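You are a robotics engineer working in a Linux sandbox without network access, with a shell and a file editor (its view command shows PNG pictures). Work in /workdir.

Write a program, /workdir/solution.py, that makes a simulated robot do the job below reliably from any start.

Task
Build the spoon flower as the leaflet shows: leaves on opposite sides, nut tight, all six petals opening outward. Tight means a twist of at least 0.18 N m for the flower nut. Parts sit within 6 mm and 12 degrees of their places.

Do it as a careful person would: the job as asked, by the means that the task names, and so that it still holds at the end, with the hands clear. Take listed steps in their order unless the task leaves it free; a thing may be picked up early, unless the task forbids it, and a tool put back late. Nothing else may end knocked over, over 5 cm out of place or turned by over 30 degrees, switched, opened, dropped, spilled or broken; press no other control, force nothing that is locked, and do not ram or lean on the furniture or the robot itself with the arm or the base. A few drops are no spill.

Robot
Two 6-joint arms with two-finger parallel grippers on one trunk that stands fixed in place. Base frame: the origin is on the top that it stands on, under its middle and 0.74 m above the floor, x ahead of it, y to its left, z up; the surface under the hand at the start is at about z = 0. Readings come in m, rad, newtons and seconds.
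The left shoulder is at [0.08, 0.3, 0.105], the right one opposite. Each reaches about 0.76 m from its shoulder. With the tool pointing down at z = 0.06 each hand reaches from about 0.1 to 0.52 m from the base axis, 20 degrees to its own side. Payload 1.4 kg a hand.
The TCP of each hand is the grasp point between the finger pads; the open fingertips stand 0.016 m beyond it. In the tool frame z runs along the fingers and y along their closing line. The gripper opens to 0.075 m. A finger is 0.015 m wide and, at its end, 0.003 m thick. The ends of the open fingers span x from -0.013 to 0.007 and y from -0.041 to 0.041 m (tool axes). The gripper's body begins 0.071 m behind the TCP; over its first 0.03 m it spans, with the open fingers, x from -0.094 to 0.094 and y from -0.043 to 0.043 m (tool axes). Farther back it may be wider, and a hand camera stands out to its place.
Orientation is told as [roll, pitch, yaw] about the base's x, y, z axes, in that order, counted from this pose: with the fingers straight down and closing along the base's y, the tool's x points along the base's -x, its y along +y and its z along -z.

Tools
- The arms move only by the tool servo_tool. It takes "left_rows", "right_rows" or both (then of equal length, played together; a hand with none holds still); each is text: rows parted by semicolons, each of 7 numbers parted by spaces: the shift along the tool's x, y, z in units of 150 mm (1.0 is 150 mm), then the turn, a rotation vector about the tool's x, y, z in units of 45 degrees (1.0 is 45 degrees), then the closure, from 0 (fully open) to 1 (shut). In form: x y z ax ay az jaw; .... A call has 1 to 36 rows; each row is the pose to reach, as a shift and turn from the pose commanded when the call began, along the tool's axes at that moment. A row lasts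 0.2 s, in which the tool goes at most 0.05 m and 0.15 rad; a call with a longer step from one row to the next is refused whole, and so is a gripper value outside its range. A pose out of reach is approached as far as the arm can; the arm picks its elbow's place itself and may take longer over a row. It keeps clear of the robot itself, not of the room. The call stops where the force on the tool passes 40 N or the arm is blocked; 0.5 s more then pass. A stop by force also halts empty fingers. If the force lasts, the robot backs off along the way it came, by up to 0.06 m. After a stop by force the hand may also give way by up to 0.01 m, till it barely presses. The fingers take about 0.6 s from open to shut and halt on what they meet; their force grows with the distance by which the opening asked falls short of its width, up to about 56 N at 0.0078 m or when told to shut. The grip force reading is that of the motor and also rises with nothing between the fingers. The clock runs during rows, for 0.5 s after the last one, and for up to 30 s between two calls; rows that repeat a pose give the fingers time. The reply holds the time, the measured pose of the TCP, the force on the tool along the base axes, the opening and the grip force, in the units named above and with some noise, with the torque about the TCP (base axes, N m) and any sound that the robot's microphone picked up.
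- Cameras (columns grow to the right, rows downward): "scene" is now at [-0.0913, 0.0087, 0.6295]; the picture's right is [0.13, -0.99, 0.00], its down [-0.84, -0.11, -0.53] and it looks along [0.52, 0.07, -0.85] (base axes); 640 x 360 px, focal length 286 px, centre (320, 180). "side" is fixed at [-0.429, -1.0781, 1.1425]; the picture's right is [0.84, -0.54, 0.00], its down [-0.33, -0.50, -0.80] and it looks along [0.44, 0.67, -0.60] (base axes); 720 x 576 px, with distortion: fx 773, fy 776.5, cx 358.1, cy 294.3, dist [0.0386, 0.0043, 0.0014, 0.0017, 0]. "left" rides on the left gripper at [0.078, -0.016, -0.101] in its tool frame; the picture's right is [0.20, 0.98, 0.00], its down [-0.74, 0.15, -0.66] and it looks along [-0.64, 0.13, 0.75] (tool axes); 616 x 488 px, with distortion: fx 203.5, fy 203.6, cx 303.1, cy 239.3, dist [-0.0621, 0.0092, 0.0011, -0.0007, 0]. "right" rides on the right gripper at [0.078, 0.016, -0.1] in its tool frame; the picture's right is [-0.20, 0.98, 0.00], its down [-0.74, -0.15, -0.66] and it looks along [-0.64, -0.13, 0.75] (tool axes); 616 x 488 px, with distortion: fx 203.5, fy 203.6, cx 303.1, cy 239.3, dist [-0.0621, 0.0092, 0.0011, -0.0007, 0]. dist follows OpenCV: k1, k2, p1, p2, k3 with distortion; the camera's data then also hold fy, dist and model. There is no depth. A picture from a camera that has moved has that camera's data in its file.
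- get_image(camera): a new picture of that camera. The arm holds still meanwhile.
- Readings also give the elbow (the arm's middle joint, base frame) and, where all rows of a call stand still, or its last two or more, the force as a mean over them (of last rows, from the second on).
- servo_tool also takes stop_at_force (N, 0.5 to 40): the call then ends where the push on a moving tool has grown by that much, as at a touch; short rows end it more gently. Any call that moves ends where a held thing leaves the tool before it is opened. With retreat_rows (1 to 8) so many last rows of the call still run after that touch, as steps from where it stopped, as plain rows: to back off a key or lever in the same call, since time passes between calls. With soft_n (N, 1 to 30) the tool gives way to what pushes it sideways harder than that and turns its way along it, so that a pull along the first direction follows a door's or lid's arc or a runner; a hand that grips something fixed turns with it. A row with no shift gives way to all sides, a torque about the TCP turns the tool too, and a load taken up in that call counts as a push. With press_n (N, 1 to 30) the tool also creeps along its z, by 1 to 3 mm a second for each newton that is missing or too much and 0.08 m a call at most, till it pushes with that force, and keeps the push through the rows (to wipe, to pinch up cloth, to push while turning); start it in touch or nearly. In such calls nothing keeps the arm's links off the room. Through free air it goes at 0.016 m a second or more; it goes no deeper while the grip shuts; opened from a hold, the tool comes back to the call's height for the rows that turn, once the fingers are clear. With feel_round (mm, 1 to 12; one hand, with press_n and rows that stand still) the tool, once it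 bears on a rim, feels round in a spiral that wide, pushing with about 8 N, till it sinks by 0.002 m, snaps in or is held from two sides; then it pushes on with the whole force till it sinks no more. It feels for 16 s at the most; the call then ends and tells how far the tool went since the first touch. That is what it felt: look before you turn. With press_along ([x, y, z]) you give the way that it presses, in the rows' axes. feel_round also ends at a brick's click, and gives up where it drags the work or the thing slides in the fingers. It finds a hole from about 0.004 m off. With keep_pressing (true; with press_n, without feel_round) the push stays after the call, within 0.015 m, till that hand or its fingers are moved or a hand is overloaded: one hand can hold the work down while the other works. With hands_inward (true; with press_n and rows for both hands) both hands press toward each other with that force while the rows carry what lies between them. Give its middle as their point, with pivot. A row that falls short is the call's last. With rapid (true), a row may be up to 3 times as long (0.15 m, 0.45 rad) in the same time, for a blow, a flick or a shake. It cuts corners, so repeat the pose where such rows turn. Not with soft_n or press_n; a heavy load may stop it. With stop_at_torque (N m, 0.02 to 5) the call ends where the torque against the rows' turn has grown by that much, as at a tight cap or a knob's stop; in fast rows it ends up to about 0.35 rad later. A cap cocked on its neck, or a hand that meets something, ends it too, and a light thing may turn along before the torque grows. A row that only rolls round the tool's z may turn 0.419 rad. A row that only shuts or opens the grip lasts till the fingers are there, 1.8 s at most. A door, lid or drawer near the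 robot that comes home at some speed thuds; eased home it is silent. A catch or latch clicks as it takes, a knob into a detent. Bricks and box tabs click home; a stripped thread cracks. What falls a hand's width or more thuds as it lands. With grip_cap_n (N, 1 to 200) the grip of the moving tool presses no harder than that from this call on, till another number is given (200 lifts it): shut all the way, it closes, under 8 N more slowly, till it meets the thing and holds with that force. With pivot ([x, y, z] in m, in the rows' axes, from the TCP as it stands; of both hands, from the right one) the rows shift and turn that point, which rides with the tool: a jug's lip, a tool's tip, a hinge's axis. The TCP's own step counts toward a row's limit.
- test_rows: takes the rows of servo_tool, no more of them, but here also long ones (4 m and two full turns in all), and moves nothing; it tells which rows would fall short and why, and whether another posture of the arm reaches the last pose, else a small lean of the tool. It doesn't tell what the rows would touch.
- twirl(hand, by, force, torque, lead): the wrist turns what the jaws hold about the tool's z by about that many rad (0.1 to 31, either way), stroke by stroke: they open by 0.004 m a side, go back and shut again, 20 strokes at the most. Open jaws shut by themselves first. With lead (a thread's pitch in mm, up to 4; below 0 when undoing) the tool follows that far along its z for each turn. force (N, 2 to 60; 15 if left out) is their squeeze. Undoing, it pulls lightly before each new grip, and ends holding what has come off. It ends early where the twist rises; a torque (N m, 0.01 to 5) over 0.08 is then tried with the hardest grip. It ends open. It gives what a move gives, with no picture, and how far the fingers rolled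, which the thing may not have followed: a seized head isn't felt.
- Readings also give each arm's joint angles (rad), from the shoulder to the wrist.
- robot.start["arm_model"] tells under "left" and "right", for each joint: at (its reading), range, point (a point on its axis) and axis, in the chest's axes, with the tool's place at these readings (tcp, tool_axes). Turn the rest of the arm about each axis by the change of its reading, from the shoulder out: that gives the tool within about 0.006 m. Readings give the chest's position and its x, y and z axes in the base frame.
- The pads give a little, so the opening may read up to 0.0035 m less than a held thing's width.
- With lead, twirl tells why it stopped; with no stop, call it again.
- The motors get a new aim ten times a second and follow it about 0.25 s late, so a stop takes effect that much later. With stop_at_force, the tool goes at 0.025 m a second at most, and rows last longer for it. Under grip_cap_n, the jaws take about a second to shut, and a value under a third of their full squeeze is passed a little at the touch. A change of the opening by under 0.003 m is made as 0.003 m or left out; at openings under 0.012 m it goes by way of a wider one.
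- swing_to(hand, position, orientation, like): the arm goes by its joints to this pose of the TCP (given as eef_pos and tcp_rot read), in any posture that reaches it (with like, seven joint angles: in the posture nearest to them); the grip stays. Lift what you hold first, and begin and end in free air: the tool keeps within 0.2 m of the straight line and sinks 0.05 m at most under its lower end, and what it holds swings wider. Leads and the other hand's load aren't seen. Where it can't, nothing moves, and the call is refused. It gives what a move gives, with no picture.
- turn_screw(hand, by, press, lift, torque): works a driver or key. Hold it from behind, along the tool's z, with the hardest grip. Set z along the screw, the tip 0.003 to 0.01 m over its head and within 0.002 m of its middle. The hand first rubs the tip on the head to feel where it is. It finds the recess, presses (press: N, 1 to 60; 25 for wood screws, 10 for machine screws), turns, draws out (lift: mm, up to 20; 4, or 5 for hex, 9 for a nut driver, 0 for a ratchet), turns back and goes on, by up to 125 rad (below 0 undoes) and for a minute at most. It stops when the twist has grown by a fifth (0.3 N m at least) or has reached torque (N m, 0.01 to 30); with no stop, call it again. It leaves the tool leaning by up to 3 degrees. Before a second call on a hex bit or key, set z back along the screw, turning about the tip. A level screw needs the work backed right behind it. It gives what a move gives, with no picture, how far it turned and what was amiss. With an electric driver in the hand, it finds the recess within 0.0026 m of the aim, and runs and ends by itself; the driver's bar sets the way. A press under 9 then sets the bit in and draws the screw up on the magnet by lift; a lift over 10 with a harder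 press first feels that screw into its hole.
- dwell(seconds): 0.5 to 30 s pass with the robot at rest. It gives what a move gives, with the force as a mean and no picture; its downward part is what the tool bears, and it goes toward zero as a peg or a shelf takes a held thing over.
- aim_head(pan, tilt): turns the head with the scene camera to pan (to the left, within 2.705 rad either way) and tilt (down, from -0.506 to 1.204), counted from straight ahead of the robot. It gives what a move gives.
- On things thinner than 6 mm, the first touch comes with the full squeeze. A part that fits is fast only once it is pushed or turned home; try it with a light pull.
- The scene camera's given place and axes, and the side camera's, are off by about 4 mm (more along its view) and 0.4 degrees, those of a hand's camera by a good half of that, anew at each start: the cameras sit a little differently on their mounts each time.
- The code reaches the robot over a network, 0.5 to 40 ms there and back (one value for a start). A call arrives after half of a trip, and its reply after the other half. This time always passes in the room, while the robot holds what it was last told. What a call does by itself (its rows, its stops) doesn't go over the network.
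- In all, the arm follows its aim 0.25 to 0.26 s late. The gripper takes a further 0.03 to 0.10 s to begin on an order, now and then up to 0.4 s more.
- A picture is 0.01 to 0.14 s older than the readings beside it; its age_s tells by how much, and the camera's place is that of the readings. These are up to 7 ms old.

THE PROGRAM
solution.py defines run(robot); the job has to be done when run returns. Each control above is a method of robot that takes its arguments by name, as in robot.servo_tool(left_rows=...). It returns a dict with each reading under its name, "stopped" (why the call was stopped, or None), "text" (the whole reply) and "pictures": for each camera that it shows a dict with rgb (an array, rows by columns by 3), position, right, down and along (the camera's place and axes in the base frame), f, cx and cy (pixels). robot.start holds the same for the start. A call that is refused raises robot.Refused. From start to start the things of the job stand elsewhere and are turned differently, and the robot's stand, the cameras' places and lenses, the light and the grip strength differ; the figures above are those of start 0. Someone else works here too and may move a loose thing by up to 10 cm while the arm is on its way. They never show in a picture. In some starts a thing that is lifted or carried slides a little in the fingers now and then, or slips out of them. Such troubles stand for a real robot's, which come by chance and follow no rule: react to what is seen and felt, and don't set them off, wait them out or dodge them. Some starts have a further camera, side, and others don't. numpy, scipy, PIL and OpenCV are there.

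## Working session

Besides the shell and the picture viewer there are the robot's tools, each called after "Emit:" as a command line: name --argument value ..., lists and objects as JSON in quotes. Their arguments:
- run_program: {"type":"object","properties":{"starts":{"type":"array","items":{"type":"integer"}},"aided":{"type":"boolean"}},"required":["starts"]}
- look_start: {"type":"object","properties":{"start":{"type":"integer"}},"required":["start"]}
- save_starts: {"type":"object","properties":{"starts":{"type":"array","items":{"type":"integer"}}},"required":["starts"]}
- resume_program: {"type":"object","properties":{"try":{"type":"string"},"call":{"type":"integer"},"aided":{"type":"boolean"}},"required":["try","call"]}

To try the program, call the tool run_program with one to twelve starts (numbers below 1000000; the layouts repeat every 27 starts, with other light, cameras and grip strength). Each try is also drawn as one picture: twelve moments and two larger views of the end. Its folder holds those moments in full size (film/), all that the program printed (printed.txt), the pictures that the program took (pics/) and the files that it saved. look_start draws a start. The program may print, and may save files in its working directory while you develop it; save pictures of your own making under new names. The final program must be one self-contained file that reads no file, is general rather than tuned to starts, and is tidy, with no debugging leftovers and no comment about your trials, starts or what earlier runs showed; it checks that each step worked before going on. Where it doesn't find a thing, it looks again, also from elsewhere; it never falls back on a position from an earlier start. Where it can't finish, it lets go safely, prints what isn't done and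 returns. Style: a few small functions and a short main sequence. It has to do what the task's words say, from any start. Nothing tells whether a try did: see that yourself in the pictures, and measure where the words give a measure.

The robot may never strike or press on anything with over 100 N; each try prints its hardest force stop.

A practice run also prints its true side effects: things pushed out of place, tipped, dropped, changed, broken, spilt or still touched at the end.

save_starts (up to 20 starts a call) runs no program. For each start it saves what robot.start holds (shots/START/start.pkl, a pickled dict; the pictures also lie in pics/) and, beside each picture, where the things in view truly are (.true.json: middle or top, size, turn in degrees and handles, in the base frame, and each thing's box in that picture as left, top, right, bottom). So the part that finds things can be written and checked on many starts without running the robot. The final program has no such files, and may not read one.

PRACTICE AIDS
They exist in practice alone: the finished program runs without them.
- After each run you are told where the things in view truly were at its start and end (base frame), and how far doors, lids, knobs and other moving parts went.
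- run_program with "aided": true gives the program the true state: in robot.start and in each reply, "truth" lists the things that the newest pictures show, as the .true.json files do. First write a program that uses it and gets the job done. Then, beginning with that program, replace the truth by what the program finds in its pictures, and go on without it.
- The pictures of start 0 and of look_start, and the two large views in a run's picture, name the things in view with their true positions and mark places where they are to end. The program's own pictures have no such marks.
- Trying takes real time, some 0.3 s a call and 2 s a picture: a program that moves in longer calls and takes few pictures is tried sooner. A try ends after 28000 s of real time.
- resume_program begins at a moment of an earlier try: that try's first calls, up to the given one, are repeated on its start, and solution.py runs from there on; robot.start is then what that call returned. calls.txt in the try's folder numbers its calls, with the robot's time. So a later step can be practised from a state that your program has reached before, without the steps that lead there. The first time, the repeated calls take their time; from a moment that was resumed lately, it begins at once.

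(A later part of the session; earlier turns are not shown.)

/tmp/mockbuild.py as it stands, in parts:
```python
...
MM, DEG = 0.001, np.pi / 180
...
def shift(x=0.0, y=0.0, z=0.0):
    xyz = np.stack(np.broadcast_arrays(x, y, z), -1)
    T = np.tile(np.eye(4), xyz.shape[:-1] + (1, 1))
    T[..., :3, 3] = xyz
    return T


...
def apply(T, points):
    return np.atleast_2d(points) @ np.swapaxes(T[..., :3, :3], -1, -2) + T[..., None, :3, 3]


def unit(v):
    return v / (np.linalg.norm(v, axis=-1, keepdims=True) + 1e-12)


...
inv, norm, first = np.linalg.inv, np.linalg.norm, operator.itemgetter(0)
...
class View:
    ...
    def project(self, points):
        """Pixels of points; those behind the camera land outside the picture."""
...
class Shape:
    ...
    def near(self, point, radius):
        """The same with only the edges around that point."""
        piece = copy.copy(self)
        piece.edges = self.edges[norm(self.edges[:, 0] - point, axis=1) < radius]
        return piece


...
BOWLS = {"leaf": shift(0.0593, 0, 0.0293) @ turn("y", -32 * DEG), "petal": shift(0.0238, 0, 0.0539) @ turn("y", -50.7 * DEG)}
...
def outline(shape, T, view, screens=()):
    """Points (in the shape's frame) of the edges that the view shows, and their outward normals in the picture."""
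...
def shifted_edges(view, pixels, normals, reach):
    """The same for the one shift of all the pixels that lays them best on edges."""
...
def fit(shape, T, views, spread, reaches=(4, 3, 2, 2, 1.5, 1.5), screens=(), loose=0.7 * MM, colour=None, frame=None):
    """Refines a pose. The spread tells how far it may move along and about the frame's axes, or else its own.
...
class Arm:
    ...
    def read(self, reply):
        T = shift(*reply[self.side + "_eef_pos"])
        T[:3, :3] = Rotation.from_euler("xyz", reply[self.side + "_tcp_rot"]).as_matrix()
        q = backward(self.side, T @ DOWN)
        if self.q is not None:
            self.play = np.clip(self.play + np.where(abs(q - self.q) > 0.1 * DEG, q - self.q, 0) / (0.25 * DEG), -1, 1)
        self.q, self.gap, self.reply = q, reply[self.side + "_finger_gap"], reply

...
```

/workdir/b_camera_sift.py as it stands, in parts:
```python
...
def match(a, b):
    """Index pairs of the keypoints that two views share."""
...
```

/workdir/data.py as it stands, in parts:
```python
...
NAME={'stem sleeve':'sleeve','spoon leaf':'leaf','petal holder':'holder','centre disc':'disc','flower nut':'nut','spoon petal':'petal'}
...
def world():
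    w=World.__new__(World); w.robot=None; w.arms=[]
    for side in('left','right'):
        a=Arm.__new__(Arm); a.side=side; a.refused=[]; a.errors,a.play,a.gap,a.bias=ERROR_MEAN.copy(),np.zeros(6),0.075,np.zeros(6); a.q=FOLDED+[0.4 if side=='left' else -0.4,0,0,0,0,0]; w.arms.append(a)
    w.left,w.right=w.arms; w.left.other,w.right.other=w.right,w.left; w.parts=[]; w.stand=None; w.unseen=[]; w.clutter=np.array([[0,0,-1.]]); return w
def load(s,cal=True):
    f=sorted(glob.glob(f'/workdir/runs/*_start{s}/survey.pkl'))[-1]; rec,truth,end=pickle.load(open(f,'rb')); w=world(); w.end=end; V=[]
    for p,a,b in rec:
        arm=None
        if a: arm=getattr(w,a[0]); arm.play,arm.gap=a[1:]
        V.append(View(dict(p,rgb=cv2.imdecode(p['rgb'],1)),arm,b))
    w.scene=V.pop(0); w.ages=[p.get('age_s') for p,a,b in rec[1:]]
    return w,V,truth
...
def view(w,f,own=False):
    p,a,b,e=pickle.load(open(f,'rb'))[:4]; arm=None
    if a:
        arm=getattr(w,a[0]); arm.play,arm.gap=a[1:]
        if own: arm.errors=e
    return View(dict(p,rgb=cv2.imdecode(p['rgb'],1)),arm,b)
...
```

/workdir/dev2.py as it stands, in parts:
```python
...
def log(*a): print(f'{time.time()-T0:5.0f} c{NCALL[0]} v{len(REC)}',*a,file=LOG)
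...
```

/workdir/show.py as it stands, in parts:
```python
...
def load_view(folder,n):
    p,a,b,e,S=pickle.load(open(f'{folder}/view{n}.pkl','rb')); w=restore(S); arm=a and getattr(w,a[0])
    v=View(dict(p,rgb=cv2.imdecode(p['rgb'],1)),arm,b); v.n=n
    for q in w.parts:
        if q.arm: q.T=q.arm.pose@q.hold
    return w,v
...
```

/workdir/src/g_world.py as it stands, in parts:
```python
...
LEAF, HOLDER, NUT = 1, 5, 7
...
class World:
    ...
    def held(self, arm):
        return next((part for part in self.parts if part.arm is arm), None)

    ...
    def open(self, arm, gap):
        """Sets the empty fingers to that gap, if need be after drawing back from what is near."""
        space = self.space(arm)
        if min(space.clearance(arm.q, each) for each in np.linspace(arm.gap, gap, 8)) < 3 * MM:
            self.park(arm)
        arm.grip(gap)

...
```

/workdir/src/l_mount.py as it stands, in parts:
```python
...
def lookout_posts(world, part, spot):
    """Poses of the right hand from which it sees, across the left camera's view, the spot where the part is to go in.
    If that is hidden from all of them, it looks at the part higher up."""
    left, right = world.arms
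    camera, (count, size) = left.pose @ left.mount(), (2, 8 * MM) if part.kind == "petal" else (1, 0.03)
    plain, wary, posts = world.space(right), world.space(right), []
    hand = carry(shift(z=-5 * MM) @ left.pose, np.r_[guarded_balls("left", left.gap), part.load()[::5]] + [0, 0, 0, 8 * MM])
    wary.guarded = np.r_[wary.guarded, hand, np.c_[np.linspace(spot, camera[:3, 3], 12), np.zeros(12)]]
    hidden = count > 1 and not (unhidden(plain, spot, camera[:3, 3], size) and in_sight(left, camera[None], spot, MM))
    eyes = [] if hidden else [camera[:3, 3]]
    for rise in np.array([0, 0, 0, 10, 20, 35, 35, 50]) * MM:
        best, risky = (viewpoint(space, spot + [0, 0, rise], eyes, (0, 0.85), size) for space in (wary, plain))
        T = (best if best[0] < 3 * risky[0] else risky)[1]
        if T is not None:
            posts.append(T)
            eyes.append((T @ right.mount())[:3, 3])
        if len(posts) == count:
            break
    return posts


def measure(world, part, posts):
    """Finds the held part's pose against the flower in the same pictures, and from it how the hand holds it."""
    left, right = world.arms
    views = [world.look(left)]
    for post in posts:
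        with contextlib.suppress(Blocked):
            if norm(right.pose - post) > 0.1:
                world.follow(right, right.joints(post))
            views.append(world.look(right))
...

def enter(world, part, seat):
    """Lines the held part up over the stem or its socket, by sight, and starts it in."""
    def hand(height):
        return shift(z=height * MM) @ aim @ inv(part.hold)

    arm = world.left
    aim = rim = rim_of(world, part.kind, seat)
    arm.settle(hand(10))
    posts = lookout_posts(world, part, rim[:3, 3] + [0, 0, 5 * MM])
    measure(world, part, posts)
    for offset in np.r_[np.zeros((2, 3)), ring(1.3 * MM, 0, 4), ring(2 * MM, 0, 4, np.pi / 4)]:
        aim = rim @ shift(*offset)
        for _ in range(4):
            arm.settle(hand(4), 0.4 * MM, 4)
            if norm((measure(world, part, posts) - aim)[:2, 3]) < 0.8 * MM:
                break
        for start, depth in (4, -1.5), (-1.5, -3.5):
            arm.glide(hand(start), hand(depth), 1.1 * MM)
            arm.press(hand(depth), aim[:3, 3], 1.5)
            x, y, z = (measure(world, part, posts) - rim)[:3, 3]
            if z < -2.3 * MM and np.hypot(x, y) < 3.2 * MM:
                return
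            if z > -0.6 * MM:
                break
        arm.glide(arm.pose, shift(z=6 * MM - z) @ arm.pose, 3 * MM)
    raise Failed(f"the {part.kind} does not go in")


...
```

```bash
cd /workdir; OMP_NUM_THREADS=1 timeout 200 python3 show.py 060_start157 58 65 0.06 4 && echo ok; cat src/d_fit.py
```

```text
ok
# ---------------------------------------------------------------- fitting shapes to the edges in pictures

TONES = np.float32([[0.25, 0.5, 0.25], [2, -2, 0], [1, 1, -2]]).T


def tones(view):
    """Lightness and two colour channels, all independent of the exposure."""
    return cv2.transform(np.log(cv2.GaussianBlur(view.smooth, (0, 0), 0.6), dtype=np.float32), TONES.T)


def sample(image, pixels):
    flat = pixels.reshape(-1, 2).astype(np.float32)
    flat = np.pad(flat, ((0, -len(flat) % 512 or 512 * (not len(flat))), (0, 0))).reshape(-1, 512, 2)
    values = cv2.remap(image, flat, None, cv2.INTER_LINEAR, borderMode=cv2.BORDER_REPLICATE)
    return values.reshape(flat.size // 2, -1)[:pixels.size // 2].reshape(pixels.shape[:-1] + image.shape[2:])


def outline(shape, T, view, screens=()):
    """Points (in the shape's frame) of the edges that the view shows, and their outward normals in the picture."""
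    eye = apply(inv(T), view.eye)[0]
    point, along, left, right = np.swapaxes(shape.edges, 0, 1)
    a, b = ((eye - point) * left).sum(1) > 0, ((eye - point) * right).sum(1) > 0
    keep = (a != b) | (a & b & ((left * right).sum(1) < 0.7))
    point, along = point[keep], along[keep] * np.where(a[keep], -1, 1)[:, None]
    keep = view.inside(view.project(apply(T, point)))
    for solid in shape.solids:
        keep &= ~solid.hides(eye, point, -0.1 * MM)
    for solids, S in list(screens) + ([(hand_solids(view.gap), view.hand)] if view.arm else []):
        for solid in solids:
            keep &= ~solid.hides(apply(inv(S), view.eye)[0], apply(inv(S) @ T, point), 0.8 * MM)
    point, along = point[keep], along[keep]
    step = view.project(apply(T, point + along * MM)) - view.project(apply(T, point))
    return point, unit(step)[:, ::-1] * [1, -1]


def nearest_edges(view, pixels, normals, reach):
    """How far along its normal each pixel is from an edge, and how clear that edge is (0 to 1)."""
    offsets = np.arange(-reach - 1, reach + 1.01, 0.5)
    strip = sample(view.smooth, pixels[:, None] + offsets[:, None] * normals[:, None]).astype(np.float32)
    offsets, slope = offsets[1:-1], norm((strip[:, 2:] - strip[:, :-2]) / strip.mean(1, keepdims=True) @ TONES, axis=-1)
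    peak = (slope[:, 1:-1] >= slope[:, :-2]) & (slope[:, 1:-1] >= slope[:, 2:])
    merit = peak * np.sqrt(slope[:, 1:-1]) * np.exp(-0.7 * (offsets[1:-1] / reach) ** 2)
    i, k = np.arange(len(pixels)), merit.argmax(1) + 1
    before, at, after = slope[i, k - 1], slope[i, k], slope[i, k + 1]
    between = np.clip(0.5 * (before - after) / (before - 2 * at + after - 1e-9), -0.5, 0.5)
    return offsets[k] + 0.5 * between, peak[i, k - 1] * at ** 2 / (at ** 2 + 0.04 ** 2)


@functools.lru_cache(4)
def edge_maps(view):
    """For eight directions, how clearly (0 to 255) each pixel lies on an edge across it. In the dark, grain mimics edges."""
    tone, maps, most = cv2.transform(np.log(view.smooth, dtype=np.float32), TONES.T), [], 0
    faint = 0.05 ** 2 + (2.6 * FINE / view.smooth[..., 1].astype(np.float32)) ** 2
    y, x = np.mgrid[-2:3, -2:3]
    for angle in np.arange(8) * np.pi / 8:
        across, along = np.cos(angle) * x + np.sin(angle) * y, np.cos(angle) * y - np.sin(angle) * x
        kernel = across * np.exp(-across ** 2 - along ** 2 / 4)
        sharp = cv2.transform(cv2.filter2D(tone, -1, kernel / (kernel * across).sum()) ** 2, np.ones((1, 3))) + 1e-9
        peak = cv2.dilate(sharp, np.uint8((abs(along) < 0.6) & (abs(across) < 1.5)))
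        maps.append((255 * sharp / (sharp + faint) * (sharp / peak) ** 2, sharp))
        most = np.maximum(most, sharp)
    return np.array([np.uint8(clear * ((sharp / most) ** 2) ** 2) for clear, sharp in maps])


def shifted_edges(view, pixels, normals, reach):
    """The same for the one shift of all the pixels that lays them best on edges."""
    shifts = np.mgrid[-reach:reach + 1, -reach:reach + 1].reshape(2, -1)
    shifts, maps = shifts[:, norm(shifts, axis=0) <= reach], edge_maps(view)
    direction = np.round(heading(normals) * 8 / np.pi).astype(int) % 8
    at = np.ravel_multi_index((direction, *pixels.round().astype(int).T[::-1]), maps.shape, mode="clip")
    met = maps.take(at[:, None] + [1, maps.shape[2]] @ shifts, mode="clip")
    best = (met.sum(0) * (1 - 0.25 * (norm(shifts, axis=0) / reach) ** 2)).argmax()
    return normals @ shifts[:, best], met[:, best] / 255


def colour_edges(view, pixels, outward, reach, colour):
    """The same for the edges at which that colour ends."""
    width = 5 if reach > 15 else 3
    offsets = np.arange(-reach - width, reach + width + 1)
    strip = sample(view.colours, (pixels[:, None] + offsets[:, None] * outward[:, None]).round())
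    strip = np.minimum(strip, STEEL) == min(list(COLOURS).index(colour), STEEL)     # all greys count as one
    drop = ndimage.correlate1d(strip / width, [1] * width + [0] + [-1] * width)[:, width:-width]
    best = (drop - 0.2 * (offsets[width:-width] / reach) ** 2).argmax(1)
    return offsets[width + best], (drop[np.arange(len(best)), best] > 0.7) * view.shows(pixels) * 0.3


def evidence(shape, T, view, reach, screens=(), colour=None):
    """Normal equations for the twist that takes the shape's edges to those in the picture, and how well each is met."""
    points, normals = outline(shape, T, view, screens)
    points = apply(T, points)
    pixels = view.project(points)
    finder = nearest_edges if reach <= 5 else shifted_edges
    if reach > 5 and colour and hasattr(view, "colours"):
        finder = functools.partial(colour_edges, colour=colour)
    miss, clear = finder(view, pixels, normals, reach)
    stray = miss / (0.35 * reach) * (finder is not shifted_edges)
    pull = ((view.project(points + 1e-5 * np.eye(3)[:, None]) - pixels) * normals).sum(-1).T / 1e-5
    J = np.c_[pull, np.cross(points, pull)]
    density = min(1, view.f[0] * 2 * MM / norm(T[:3, 3] - view.eye))
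    trust = density * clear / (1 + stray ** 2) ** 2 / (0.4 * reach) ** 2
    return J.T @ (J * trust[:, None]), J.T @ (trust * miss), clear * np.exp(-0.5 * (miss / 0.6) ** 2)


def fit(shape, T, views, spread, reaches=(4, 3, 2, 2, 1.5, 1.5), screens=(), loose=0.7 * MM, colour=None, frame=None):
    """Refines a pose. The spread tells how far it may move along and about the frame's axes, or else its own.
    Each camera may be off by loose across its ray, and then by more along it, since a thing's size tells little of
    its distance. Returns the pose and how well each of its edge points is met."""
    start, offsets, middle = T, np.zeros((len(views), 3)), apply(T, shape.edges[:, 0].mean(0))[0]
    axes = adjoint(np.eye(4) if frame is None else inv(T) @ frame) * spread
    rays = [(middle - view.eye) * (0.05 if loose else 0) for view in views]
    doubts = [(loose + 1e-6) ** 2 * np.eye(3) + np.outer(ray, ray) for ray in rays]
    weight = inv(block_diag(axes @ axes.T, *doubts))
    for reach in reaches:
        H, g, found = weight.copy(), -weight @ np.r_[untwist(inv(start) @ T), offsets.ravel()], [np.zeros(1)]
        for k, view in enumerate(views):
            seen = shift(*offsets[k]) @ T
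            A, b, met = evidence(shape, seen, view, reach, screens, colour)
            M = np.c_[adjoint(seen), np.kron(np.eye(len(views))[k], np.eye(6, 3))]
            H, g, found = H + M.T @ A @ M, g + M.T @ b, found + [met]
        change = np.linalg.solve(H, g)
        T, offsets = T @ twist(change[:6]), offsets + change[6:].reshape(-1, 3)
    return T, np.concatenate(found)


def best_fit(shape, starts, views, spread, *more, **options):
    """The best of the fits from several poses."""
    return max((fit(shape, T, views, spread, *more, **options) for T in starts), key=lambda each: (each[1] - 0.25).sum())


def search(shape, T, views, spread, *more, frame=None, **options):
    """The best fit from that pose and from random ones within the spread, and then from others ever nearer to it."""
    frame = T if frame is None else frame
    for scale in 1, 0.6, 0.3:
        starts = [T] + [frame @ twist(jolt) @ inv(frame) @ T for jolt in RNG.normal(0, scale, (8, 6)) * spread]
        T, met = best_fit(shape, starts, views, spread, *more, frame=frame, **options)
    return T, met


def calibrate(world, views, things, reaches):
    """Adjusts the things' poses and the arms' errors together till all pictures agree.
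    Once a part has been mounted with them, the errors stay as they are."""
    arms, starts = world.arms, [thing.T for thing in things]
    means = [arm.errors if world.built else ERROR_MEAN for arm in arms]
    blocks = [error_weight(arm.side) * (1e8 if world.built else 1) for arm in arms] + [np.diag(JOINT_NOISE ** -2)] * len(views)
    blocks += [np.diag(thing.spread ** -2) for thing in things]
    weight, cuts = block_diag(*blocks), np.cumsum([len(block) for block in blocks])[:-1]
    column = dict(zip([*arms, *views, *things], np.split(np.arange(len(weight)), cuts)))
    for reach in reaches:
        state = np.concatenate([arm.errors - mean for arm, mean in zip(arms, means)] + [view.noise for view in views]
                               + [untwist(inv(start) @ thing.T) for start, thing in zip(starts, things)])
        H, g = weight.copy(), -weight @ state
        for view in views:
            motion = view.motion()
            for thing in things:
                if norm(thing.middle - view.eye) < 0.55:
                    A, b, _ = evidence(thing.shape, thing.T, view, reach, colour=KINDS[thing.kind][0] if reach > 12 else None)
                    M, k = np.c_[-motion, adjoint(thing.T)], np.r_[column[view.arm], column[view], column[thing]]
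                    H[np.ix_(k, k)] += M.T @ A @ M
                    g[k] += M.T @ b
        change = np.linalg.solve(H, g)
        for arm in arms:
            arm.errors = arm.errors + change[column[arm]]
        for view in views:
            view.noise = view.noise + change[column[view]]
            view.place()
        for thing in things:
            thing.T = thing.T @ twist(change[column[thing]])
```

View /workdir/v/a.png

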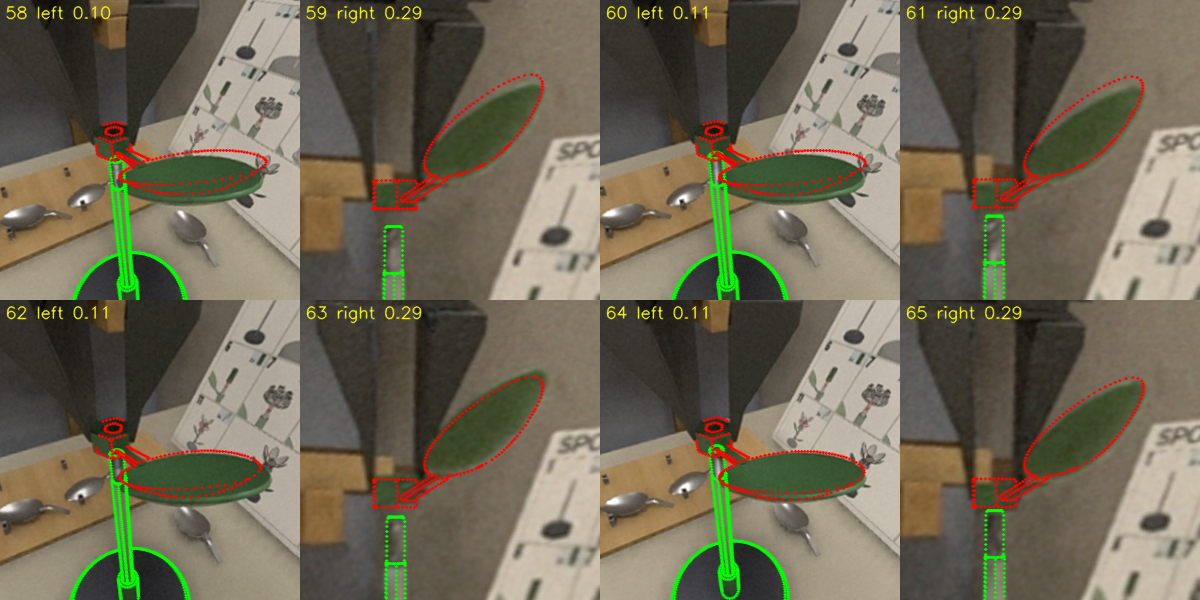

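```bash
cd /workdir; cat data.py | head -60; cat > t73.py <<'EOF'
"""replay the measures of a kind: t73.py 'PAT' kind [variant file]"""
from show import *
import re,data
G=sys.modules[measure.__module__].__dict__ if measure.__module__ in sys.modules else measure.__globals__
G=measure.__globals__
if len(sys.argv)>3: exec(open(sys.argv[3]).read(),G)
ALL=[]
for f in sorted(glob.glob(f'runs/{sys.argv[1]}')):
    seqs=[];pv=0
    for l in open(f+'/log.txt'):
        m=re.match(r' *\d+ c(\d+) v(\d+) (.*)',l)
        if not m: continue
        v=int(m[2]); t=m[3].strip()
        if t.startswith('MOUNT'): step,kind=t.split()[1:3]
        if t.startswith('enter') and kind==sys.argv[2]: seqs.append((step,[]))
        if t.startswith('measure') and kind==sys.argv[2]: seqs[-1][1].append(range(pv,v))
        pv=v
    for step,seq in seqs:
        hold=None; E=[]
        for ns in seq[:8]:
            W=[load_view(f,n) for n in ns]; w=W[0][0]; views=[v for _,v in W]; p=w.held(w.left)
            if hold is not None: p.hold=hold
            it=iter(views); w.look=lambda a:next(it); w.follow=lambda *a:None
            try: T=G['measure'](w,p,[w.right.pose]*(len(ns)-1))
            except Failed as e: E.append([99,99,99,99]); continue
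            hold=p.hold; S=pickle.load(open(f'{f}/view{ns[0]}.pkl','rb'))[4]['truth']+pickle.load(open(f'{f}/view{ns[-1]}.pkl','rb'))[4]['truth']
            mid=apply(T,p.shape.middle)[0]; t=min((t for t in S if NAME.get(t['name'])==p.kind),key=lambda t:norm(mid-t['centre']),default=None); st=[t for t in S if t['name']=='flower stand']
            if t and st and norm(mid-t['centre'])<0.02: E.append(np.r_[(t['centre']-mid+apply(w.stand.T,[0,0,0.0945])[0]-st[0]['centre'])/MM,np.arccos(T[2,2].clip(-1,1))/DEG-t['tilt']])
        E=np.array(E).reshape(-1,4)
        if len(E): ALL.append(E); print(f[5:],step,' '.join(f'{np.hypot(*e[:2]):.1f}' for e in E),'sd',E.std(0).round(1),flush=True)
E=np.vstack(ALL); print('ALL rms',np.sqrt((E**2).mean(0)).round(2),'mean',E.mean(0).round(2),'>2.5mm',(np.hypot(E[:,0],E[:,1])>2.5).sum(),'of',len(E),'sd',np.mean([e.std(0) for e in ALL],0).round(2))
EOF
cat > var1.py <<'EOF'
import inspect as _i
_s=open('/workdir/src/l_mount.py').read(); _s=_s[_s.index('def measure'):_s.index('def enter')]
exec(_s.replace('part.kind == "petal"','part.kind in BOWLS'))
EOF
(OMP_NUM_THREADS=1 timeout 550 python3 t73.py '060*' leaf > o1.txt 2>&1 &  OMP_NUM_THREADS=1 timeout 550 python3 t73.py '060*' leaf var1.py > o2.txt 2>&1; wait); cat o1.txt o2.txt
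```

```text
"""offline replay of survey records"""
from core import *
import pickle,glob,os,time
NAME={'stem sleeve':'sleeve','spoon leaf':'leaf','petal holder':'holder','centre disc':'disc','flower nut':'nut','spoon petal':'petal'}
def truth_pose(t):
    k=NAME[t['name']]; return k,shift(*t['centre'])@turn('z',t['yaw']*DEG)@turn('y',t['tilt']*DEG)@shift(*-SHAPES[k].middle)
def world():
    w=World.__new__(World); w.robot=None; w.arms=[]
    for side in('left','right'):
        a=Arm.__new__(Arm); a.side=side; a.refused=[]; a.errors,a.play,a.gap,a.bias=ERROR_MEAN.copy(),np.zeros(6),0.075,np.zeros(6); a.q=FOLDED+[0.4 if side=='left' else -0.4,0,0,0,0,0]; w.arms.append(a)
    w.left,w.right=w.arms; w.left.other,w.right.other=w.right,w.left; w.parts=[]; w.stand=None; w.unseen=[]; w.clutter=np.array([[0,0,-1.]]); return w
def load(s,cal=True):
    f=sorted(glob.glob(f'/workdir/runs/*_start{s}/survey.pkl'))[-1]; rec,truth,end=pickle.load(open(f,'rb')); w=world(); w.end=end; V=[]
    for p,a,b in rec:
        arm=None
        if a: arm=getattr(w,a[0]); arm.play,arm.gap=a[1:]
        V.append(View(dict(p,rgb=cv2.imdecode(p['rgb'],1)),arm,b))
    w.scene=V.pop(0); w.ages=[p.get('age_s') for p,a,b in rec[1:]]
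    return w,V,truth
def kind(t): return NAME.get(t['name'],t['name'].replace(' parts','').replace('flower ',''))
def calibrated(s):
    """cached: views calibrated on stand and boards"""
    w,V,truth=load(s); f=f'/tmp/cal{s}.pkl'
    if not os.path.exists(f):
        FLAT=np.array([0.03,0.03,1e-4,1e-4,1e-4,0.2]); Q=Votes(V,w.end); things=[]
        for k in('stand','stem board','petal board'):
            G=[guess(Q,k,0,p,0) for p in Q.peaks(k) if all(norm((p-t.middle)[:2])>0.1 for t in things)]; T,m=max(G,key=lambda g:g[1]); T[2,3]=0
            p=Part(k,T); p.spread=FLAT; things.append(p)
        calibrate(w.arms,V,things,(50,40,30,24,18,12,8,6,4,3,2,2,1.5))
        pickle.dump(([a.errors for a in w.arms],[v.noise for v in V],[(p.kind,p.T) for p in things]),open(f,'wb'))
    E,N,P=pickle.load(open(f,'rb'))
    for a,e in zip(w.arms,E): a.errors=e
    for v,n in zip(V,N): v.noise=n; v.place()
    w.parts=[Part(*p) for p in P]; w.stand=w.parts[0]
    return w,V,truth
def ortho(V,P,far=0.5):
    S=[]
    for v in V:
        px=v.project(P); im=sample(v.rgb,px).astype(np.float16); im[~v.shows(px)|(norm(P-v.eye,axis=-1)>far)]=np.nan; S.append(im)
    S=np.sort(np.array(S),0); n=(S[...,:1]==S[...,:1]).sum(0); return np.nan_to_num(np.take_along_axis(S,(n//2)[None].clip(max=len(S)-1),0)[0])[...,::-1].astype(np.uint8)
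def run(folder,state='survey0',upto=999):
    """world (from a state dump) and views of a run folder"""
    folder=glob.glob(f'/workdir/runs/{folder}*')[0] if not os.path.isdir(f'/workdir/runs/{folder}') else f'/workdir/runs/{folder}'
    w=world(); V=[]; w.built=[]; S=None
    if os.path.exists(f'{folder}/{state}.pkl'):
        S=pickle.load(open(f'{folder}/{state}.pkl','rb')); w.end=S['end']; w.clutter=S['clutter']; w.built=S['built']; w.truth=S['truth']
        w.parts=[Part(k,T,s) for k,T,s,*_ in S['parts']]; w.stand=w.parts[0]
        for a,e in zip(w.arms,S['errors']): a.errors=e
    for n in range(upto):
        f=f'{folder}/view{n}.pkl'
        if not os.path.exists(f): break
        V.append(view(w,f,S is None)); V[-1].n=n
    return w,V
def view(w,f,own=False):
    p,a,b,e=pickle.load(open(f,'rb'))[:4]; arm=None
    if a:
        arm=getattr(w,a[0]); arm.play,arm.gap=a[1:]
        if own: arm.errors=e
    return View(dict(p,rgb=cv2.imdecode(p['rgb'],1)),arm,b)
def restore(file):
060_start135 1 0.2 0.8 0.5 sd [0.1 0.4 0.5 0.6]
060_start135 3 1.5 0.7 0.3 sd [0.3 0.4 0.3 0.2]
060_start136 1 0.8 0.1 0.8 sd [0.2 0.4 0.3 0.2]
060_start136 3 0.9 1.5 1.9 1.7 0.7 sd [0.4 0.5 0.6 0.1]
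060_start137 1 0.2 1.6 1.3 1.3 1.3 sd [0.3 0.5 0.4 0.3]
060_start137 3 0.3 0.2 0.7 0.5 0.7 0.5 sd [0.3 0.3 0.9 1. ]
060_start140 1 0.8 1.2 0.7 1.1 sd [0.5 0.6 0.4 0.7]
060_start140 3 0.7 0.4 0.8 1.3 sd [0.3 0.4 0.6 0.3]
060_start141 1 1.5 1.8 0.5 0.3 0.8 1.7 1.6 1.2 sd [0.6 0.6 1.2 1.5]
060_start141 3 1.0 1.8 1.2 1.1 1.1 1.1 sd [0.5 0.3 0.4 0.6]
060_start142 1 1.2 0.3 1.5 sd [0.2 1.1 0.1 0.4]
060_start142 3 1.7 0.9 1.0 0.8 6.8 4.6 sd [0.8 2.3 0.9 2.4]
060_start142 3 1.0 0.7 1.1 1.1 sd [0.5 0.5 1.  0.1]
060_start146 1 0.5 0.5 0.1 1.4 sd [0.3 0.7 0.2 0.4]
060_start146 3 0.6 0.9 1.7 0.7 1.2 sd [0.5 0.5 1.6 0.2]
060_start154 1 1.6 1.6 0.7 1.0 sd [0.2 0.4 0.3 0.6]
060_start154 3 0.4 0.5 0.3 0.2 sd [0.3 0.1 0.5 0.1]
060_start157 1 1.4 6.1 1.4 2.7 5.2 1.9 5.6 1.1 sd [1.6 1.7 1.9 0.6]
060_start157 3 2.5 1.0 1.3 1.9 sd [0.4 0.7 0.3 0.5]
ALL rms [0.93 1.49 1.49 1.07] mean [-0.04 -0.6  -0.35 -0.28] >2.5mm 6 of 89 sd [0.43 0.64 0.66 0.56]
060_start135 1 0.2 0.8 0.4 sd [0.2 0.3 0.5 0.4]
060_start135 3 1.1 0.2 0.5 sd [0.2 0.5 0.3 0.1]
060_start136 1 0.9 0.4 0.5 sd [0.3 0.4 0.2 0.1]
060_start136 3 1.0 1.6 2.1 2.0 1.0 sd [0.4 0.5 0.5 0.1]
060_start137 1 0.4 0.9 0.6 0.3 0.2 sd [0.3 0.2 0.5 0.5]
060_start137 3 0.3 0.3 0.7 0.4 0.6 0.9 sd [0.2 0.4 0.9 1. ]
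060_start140 1 0.8 1.4 1.1 0.6 sd [0.3 0.3 0.3 0.1]
060_start140 3 0.4 0.6 0.4 0.7 sd [0.1 0.2 0.4 0.1]
060_start141 1 0.8 1.0 0.4 0.7 0.4 1.4 1.3 0.9 sd [0.4 0.3 0.8 0.6]
060_start141 3 0.6 1.0 1.3 1.5 1.4 0.8 sd [0.4 0.1 0.3 0.4]
060_start142 1 1.0 0.4 2.4 sd [0.4 1.3 0.1 0.3]
060_start142 3 2.9 1.2 1.3 1.9 1.3 1.0 sd [0.2 0.8 1.2 2.1]
060_start142 3 0.8 0.7 1.6 0.9 sd [0.6 0.6 1.1 0.4]
060_start146 1 0.7 0.8 0.5 1.4 sd [0.4 0.7 0.2 0.6]
060_start146 3 0.9 0.4 0.5 0.7 1.1 sd [0.3 0.6 1.8 0.3]
060_start154 1 1.1 0.6 0.6 0.5 sd [0.6 0.4 0.3 0.7]
060_start154 3 0.4 0.3 0.2 0.3 sd [0.2 0.3 0.6 0.6]
060_start157 1 1.6 5.9 0.5 4.3 5.6 1.2 5.6 1.4 sd [1.3 2.1 2.1 1.1]
060_start157 3 0.7 0.4 0.9 1.7 sd [0.5 0.3 0.8 1.3]
ALL rms [0.82 1.27 1.54 1.28] mean [ 0.06 -0.45 -0.37  0.73] >2.5mm 5 of 89 sd [0.38 0.55 0.69 0.57]
```

```bash
cd /workdir; cat > var2.py <<'EOF'
_reg=register
def register(world,view,spot,screens):
    a=view.T.copy(); m=_reg(world,view,spot,screens); print('   reg',view.n,view.arm.side,round(m,2),((view.T-a)[:3,3]/MM).round(1),'ray',unit(spot-view.eye).round(1)); return m
EOF
OMP_NUM_THREADS=1 timeout 550 python3 t73.py '060_start157' leaf var2.py | head -30
```

```text
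   reg 58 left 0.61 [ 0.9  1.8 -1.6] ray [ 0.3  0.8 -0.6]
   reg 59 right 0.64 [0.6 0.8 0.3] ray [0.6 0.8 0. ]
   reg 60 left 0.62 [0.4 0.1 1.2] ray [ 0.3  0.8 -0.6]
   reg 61 right 0.67 [ 1.1  1.1 -2.1] ray [ 0.6  0.8 -0. ]
   reg 62 left 0.62 [ 0.2  0.7 -0.3] ray [ 0.3  0.8 -0.6]
   reg 63 right 0.62 [0.5 0.4 1.7] ray [ 0.6  0.8 -0. ]
   reg 64 left 0.73 [ 0.7  2.  -0.8] ray [ 0.3  0.8 -0.6]
   reg 65 right 0.7 [ 1.3  1.6 -0.2] ray [ 0.6  0.8 -0. ]
   reg 66 left 0.66 [-0.2  0.6  1. ] ray [ 0.3  0.7 -0.6]
   reg 67 right 0.52 [ 0.4  0.8 -3. ] ray [ 0.6  0.8 -0. ]
   reg 68 left 0.73 [ 0.6  2.  -0.9] ray [ 0.3  0.7 -0.6]
   reg 69 right 0.69 [1.  1.7 1.4] ray [ 0.6  0.8 -0. ]
   reg 70 left 0.69 [ 0.6  1.7 -0.8] ray [ 0.3  0.8 -0.6]
   reg 71 right 0.59 [-0.5  0.1 -2.9] ray [0.6 0.8 0. ]
   reg 72 left 0.68 [ 0.1  0.8 -0.4] ray [ 0.3  0.7 -0.6]
   reg 73 right 0.6 [-0.8  0.1  2. ] ray [ 0.6  0.8 -0. ]
060_start157 1 1.4 6.1 1.4 2.7 5.2 1.9 5.6 1.1 sd [1.6 1.7 1.9 0.6]
   reg 112 left 0.69 [ 1.3  0.7 -0.7] ray [ 0.3  0.8 -0.4]
   reg 113 right 0.45 [ 1.7 -2.7  4.4] ray [-0.1  1.  -0.2]
   reg 114 left 0.73 [ 1.5  2.7 -0.9] ray [ 0.3  0.8 -0.4]
   reg 115 right 0.46 [ 1.5 -1.   1.4] ray [-0.1  1.  -0.2]
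   reg 116 left 0.7 [0.9 0.5 0.1] ray [ 0.3  0.8 -0.4]
   reg 117 right 0.49 [ 1.2 -0.   0.8] ray [-0.1  1.  -0.2]
   reg 118 left 0.72 [ 1.3  2.5 -0.7] ray [ 0.3  0.8 -0.4]
   reg 119 right 0.54 [ 0.9 -0.1  4.9] ray [-0.1  1.  -0.2]
060_start157 3 2.5 1.0 1.3 1.9 sd [0.4 0.7 0.3 0.5]
ALL rms [1.8  2.66 1.88 0.55] mean [-1.21 -2.13  0.95 -0.11] >2.5mm 4 of 12 sd [0.98 1.2  1.08 0.52]
```

```bash
cd /workdir; cat > var3.py <<'EOF'
_s=open('/workdir/src/l_mount.py').read(); _s=_s[_s.index('def measure'):_s.index('def enter')]
exec(_s.replace('part.kind == "petal"','part.kind in BOWLS'))
def register(world, view, spot, screens):
    def merit(start):
        met = shifted_edges(view, view.project(apply(start, points)), normals, reach)[1]
        return met.sum() - (norm(start - stand.T) / (2 * MM)) ** 2

    stand, ray = world.stand, spot - view.eye
    piece, reach = stand.shape.near(apply(inv(stand.T), spot)[0], 0.05), max(6, round(view.f[0] * 7 * MM / norm(ray)))
    bare = HOLDER not in world.built and view.arm is world.right
    points, normals = outline(stand.shape if bare else piece, stand.T, view, screens)
    T = max(shift(*np.outer(unit(ray), np.arange(-6, 6.1, 1.5) * MM)) @ stand.T, key=merit)
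    T, met = fit(stand.shape if bare else piece, T, [view], [2.5 * MM] * 3 + [1e-5] * 3, (reach, 3, 2, 2, 1.5), screens, loose=0)
    if bare:
        T, met = fit(piece, T, [view], [1.5 * MM, 1.5 * MM, 0.4 * MM] + [1e-5] * 3, (3, 2, 1.5), screens, loose=0)
    view.T = stand.T @ inv(T) @ view.T
    return met.mean()
EOF
cat > var4.py <<'EOF'
exec(open('var3.py').read().replace(' and view.arm is world.right',''))
EOF
(OMP_NUM_THREADS=1 timeout 550 python3 t73.py '060*' leaf var3.py > o1.txt 2>&1 &  OMP_NUM_THREADS=1 timeout 550 python3 t73.py '060*' leaf var4.py > o2.txt 2>&1; wait); cat o1.txt o2.txt
```

```text
060_start135 1 0.2 0.8 0.4 sd [0.2 0.3 0.5 0.4]
060_start135 3 1.1 0.2 0.5 sd [0.2 0.5 0.3 0.1]
060_start136 1 0.9 0.4 0.5 sd [0.3 0.4 0.2 0.1]
060_start136 3 1.0 1.6 2.1 2.0 1.0 sd [0.4 0.5 0.5 0.1]
060_start137 1 0.4 0.9 0.6 0.3 0.2 sd [0.3 0.2 0.5 0.5]
060_start137 3 0.3 0.3 0.7 0.4 0.6 0.9 sd [0.2 0.4 0.9 1. ]
060_start140 1 0.8 1.4 1.1 0.6 sd [0.3 0.3 0.3 0.1]
060_start140 3 0.4 0.6 0.4 0.7 sd [0.1 0.2 0.4 0.1]
060_start141 1 0.8 1.0 0.4 0.7 0.4 1.4 1.3 0.9 sd [0.4 0.3 0.8 0.6]
060_start141 3 0.6 1.0 1.3 1.5 1.4 0.8 sd [0.4 0.1 0.3 0.4]
060_start142 1 1.0 0.4 2.4 sd [0.4 1.3 0.1 0.3]
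060_start142 3 2.9 1.2 1.3 1.9 1.3 1.0 sd [0.2 0.8 1.2 2.1]
060_start142 3 0.8 0.7 1.6 0.9 sd [0.6 0.6 1.1 0.4]
060_start146 1 0.7 0.8 0.5 1.4 sd [0.4 0.7 0.2 0.6]
060_start146 3 0.9 0.4 0.5 0.7 1.1 sd [0.3 0.6 1.8 0.3]
060_start154 1 1.1 0.6 0.6 0.5 sd [0.6 0.4 0.3 0.7]
060_start154 3 0.4 0.3 0.2 0.3 sd [0.2 0.3 0.6 0.6]
060_start157 1 1.6 5.9 0.5 4.3 5.6 1.2 5.6 1.4 sd [1.3 2.1 2.1 1.1]
060_start157 3 0.7 0.4 0.9 1.7 sd [0.5 0.3 0.8 1.3]
ALL rms [0.82 1.27 1.54 1.28] mean [ 0.06 -0.45 -0.37  0.73] >2.5mm 5 of 89 sd [0.38 0.55 0.69 0.57]
060_start135 1 0.5 0.5 0.3 sd [0.2 0.1 0.4 0.5]
060_start135 3 1.0 0.2 0.6 sd [0.2 0.5 0.3 0.2]
060_start136 1 2.9 3.5 2.7 sd [0.2 0.3 0.4 0.1]
060_start136 3 1.3 2.8 2.9 3.6 2.6 sd [0.3 0.7 0.6 0.4]
060_start137 1 0.3 2.3 1.8 1.2 1.6 sd [0.5 0.5 0.5 0.8]
060_start137 3 0.6 0.6 0.9 0.5 0.7 0.8 sd [0.3 0.3 0.3 0.9]
060_start140 1 1.5 1.4 1.1 0.7 sd [0.5 0.4 0.2 0.5]
060_start140 3 0.7 0.6 0.7 0.7 sd [0.1 0.2 0.3 0.1]
060_start141 1 0.6 1.4 0.7 1.8 0.9 1.2 0.9 1.1 sd [0.4 0.3 0.5 0.7]
060_start141 3 0.4 1.2 1.1 1.3 1.6 0.3 sd [0.5 0.4 0.5 0.5]
060_start142 1 2.3 1.4 0.1 sd [0.5 0.8 0.1 0.4]
060_start142 3 140.0 0.5 0.4 1.0 0.4 1.4 sd [36.9 36.9 37.5 36.7]
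060_start142 3 1.4 0.7 1.5 1.3 sd [0.5 0.5 1.1 0.4]
060_start146 1 0.9 1.5 0.4 0.2 sd [0.3 0.8 0.8 0.4]
060_start146 3 0.1 0.6 0.4 0.3 0.5 sd [0.2 0.3 0.2 0.1]
060_start154 1 0.8 0.3 1.1 1.0 sd [0.5 0.4 0.7 0.6]
060_start154 3 0.2 0.6 0.9 0.8 sd [0.4 0.2 0.5 0.4]
060_start157 1 2.7 1.2 0.9 2.1 1.5 2.2 1.9 2.1 sd [0.5 0.5 0.7 0.3]
060_start157 3 1.3 1.2 1.4 1.3 sd [0.3 0.6 1.  0.4]
ALL rms [10.52 10.56 10.62 10.54] mean [ 1.4   1.09 -0.2   1.76] >2.5mm 9 of 89 sd [2.28 2.36 2.45 2.33]
```

```bash
cd /workdir; sed -i 's/view.arm is world.right/view.arm.side == "right"/' var3.py; cat > var4.py <<'EOF'
exec(open('var3.py').read().replace("exec(_s.replace('part.kind == \"petal\"','part.kind in BOWLS'))","exec(_s)"))
EOF
(OMP_NUM_THREADS=1 timeout 550 python3 t73.py '060*' leaf var3.py > o1.txt 2>&1 &  OMP_NUM_THREADS=1 timeout 550 python3 t73.py '060*' leaf var4.py > o2.txt 2>&1; wait); cat o1.txt; tail -4 o2.txt; (for k in sleeve holder; do OMP_NUM_THREADS=1 timeout 250 python3 t73.py '060*' $k | tail -1; done > o1.txt 2>&1 & for k in sleeve holder; do OMP_NUM_THREADS=1 timeout 250 python3 t73.py '060*' $k var3.py | tail -1; done > o2.txt 2>&1; wait); cat o1.txt o2.txt
```

```text
060_start135 1 0.5 0.3 0.1 sd [0.2 0.2 0.5 0.6]
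060_start135 3 1.1 0.6 0.2 sd [0.3 0.5 0.2 0.2]
060_start136 1 1.1 2.5 0.4 sd [0.5 0.8 0.3 0.1]
060_start136 3 1.4 2.8 2.7 3.0 2.9 sd [0.3 0.6 0.3 0.6]
060_start137 1 0.7 4.7 6.5 1.5 1.2 sd [1.2 2.2 0.7 0.6]
060_start137 3 0.4 1.6 2.6 1.6 2.0 2.0 sd [0.7 0.6 1.  1.2]
060_start140 1 1.4 1.3 1.1 0.6 sd [0.5 0.3 0.2 0.4]
060_start140 3 0.7 0.8 0.7 0.8 sd [0.1 0.2 0.2 0.1]
060_start141 1 1.4 1.5 0.8 1.1 0.6 1.5 1.5 1.3 sd [0.4 0.3 0.7 0.6]
060_start141 3 1.6 1.3 1.4 1.5 1.7 0.6 sd [1.1 0.3 0.6 0.4]
060_start142 1 2.1 0.9 0.8 sd [0.6 1.  0.  0.4]
060_start142 3 140.0 1.5 1.9 0.6 0.7 2.1 sd [37.  36.5 37.6 36.3]
060_start142 3 0.8 0.7 1.0 1.5 sd [0.6 0.6 0.9 0.4]
060_start146 1 1.4 1.7 1.1 1.1 sd [0.4 1.3 0.6 0.6]
060_start146 3 0.1 0.9 0.4 0.3 0.4 sd [0.2 0.4 0.3 0.1]
060_start154 1 0.6 0.3 0.6 0.8 sd [0.2 0.4 0.2 0.6]
060_start154 3 0.5 0.6 0.0 0.4 sd [0.2 0.1 0.5 0.6]
060_start157 1 3.5 1.3 0.9 1.7 1.6 2.8 2.7 3.5 sd [0.6 0.9 0.7 0.4]
060_start157 3 1.3 1.3 0.9 1.4 sd [0.4 0.7 1.  0.9]
ALL rms [10.53 10.59 10.63 10.59] mean [ 1.36  1.23 -0.19  2.15] >2.5mm 13 of 89 sd [2.39 2.52 2.45 2.36]
060_start154 3 0.3 0.3 0.7 0.4 sd [0.3 0.1 0.5 0.1]
060_start157 1 1.5 0.4 1.0 1.7 1.4 3.0 2.6 2.7 sd [0.8 0.7 0.7 0.8]
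060_start157 3 1.6 1.7 2.9 1.5 sd [0.2 0.6 0.4 0.6]
ALL rms [10.52 10.57 10.66 10.58] mean [ 1.48  0.94 -0.26  1.39] >2.5mm 12 of 89 sd [2.32 2.41 2.48 2.56]
ALL rms [0.4  0.42 1.5  0.95] mean [-0.03 -0.1  -1.38 -0.17] >2.5mm 0 of 89 sd [0.25 0.27 0.37 0.49]
ALL rms [0.46 0.37 0.99 0.44] mean [-0.17  0.12 -0.84 -0.08] >2.5mm 0 of 32 sd [0.36 0.31 0.37 0.29]
ALL rms [0.43 0.41 1.58 1.3 ] mean [ 0.04 -0.07 -1.46  0.26] >2.5mm 0 of 89 sd [0.26 0.26 0.38 0.43]
ALL rms [0.4  0.55 1.59 0.37] mean [-0.09  0.08 -1.46 -0.06] >2.5mm 0 of 32 sd [0.33 0.32 0.39 0.27]
```

```bash
cd /workdir; grep -n "MAPPED\|Votes(\|clutter(\|0\.76" src/*.py *.py | grep -v "^solution" | cut -c1-190
```

```text
src/g_world.py:4:MAPPED = 0.9                            # how much of the bench is looked at, from its left end
src/g_world.py:90:                [(-2, -2, -2), (-0.35, 2, 2)], [(-2, -2, -2), (2, -0.8, 2)]] + taken_up(self.end - MAPPED, 0.195)
src/i_find.py:56:        self.cells = grid((-0.05, 0.7), (end - MAPPED, end + 0.03), (0, 0.06), PITCH).astype(np.float32)
src/i_find.py:195:def clutter(views, things, end):
src/i_find.py:197:    cells = grid((0.13, 0.73), (end - MAPPED, end - 0.04), (0, 0.28), 2 * PITCH).astype(np.float32)
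src/j_survey.py:68:    targets = grid((0.02, 0.62), (world.end - 0.76, world.end), (0, 0), 0.05).reshape(-1, 3)
src/j_survey.py:137:    votes, poses, trials = Votes(views, world.end), [], []
src/j_survey.py:249:    votes = Votes(views, world.end)
src/j_survey.py:255:    world.clutter = clutter(views, world.parts, world.end)
src/j_survey.py:270:    world.clutter = clutter(views, world.parts, world.end)
data.py:25:        FLAT=np.array([0.03,0.03,1e-4,1e-4,1e-4,0.2]); Q=Votes(V,w.end); things=[]
t25.py:7:Q=Votes(V,w.end); print(w.end,{a.side:t for a,t in Q.bench.items()})
t30.py:10:    Q=Votes(V,w.end); out=[]
t31.py:45:    w,V=prep(run); Q=Votes(V,w.end); Q.discount(w.clutter); P=Q.peaks('petal',20); true=[p for p in w.true if p.kind=='petal']; true=[next((q for q in w.final if q.kind=='petal' an
t32.py:14:    w,V=prep(run); Q=Votes(V,w.end); Q.discount(w.clutter); true=[p for p in w.true if p.kind=='petal']; true=[next((q for q in w.final if q.kind=='petal' and norm(q.middle-p.middl
t33.py:5:    w,V=prep(run); Q=Votes(V,w.end); Q.discount(w.clutter); P=Q.peaks(kind,20); out=[]; false=[]; t=time.process_time(); best={}
t34.py:4:    run,k=arg.split(':'); w,V=prep(run); Q=Votes(V,w.end); Q.discount(w.clutter); p=[p for p in w.true if p.kind=='petal'][int(k)]; P=Q.peaks('petal',40); c=apply(p.T,[.024,0,.054])
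t35.py:4:    w,V=prep(run); Q=Votes(V,w.end); Q.discount(w.clutter); cells=Q.cells[:,:,2:7:2]; B=np.zeros(cells.shape[:-1]); W=B+10
t36.py:6:    w,V=prep(run); Q=Votes(V,w.end); Q.discount(w.clutter); t=time.process_time(); n=[0]
t37.py:4:    w,V=prep(run); Q=Votes(V,w.end); Q.discount(w.clutter); T=Q.tiles(); print(len(T))
t4.py:9:Q=Votes(V,w.end); Q.discount(S['clutter']); P=Q.peaks(kind,40); TT=[t for t in S['truth'] if NAME.get(t['name'])==kind]
t65.py:8:  votes=Votes(V,w.end); votes.discount(w.clutter)
```

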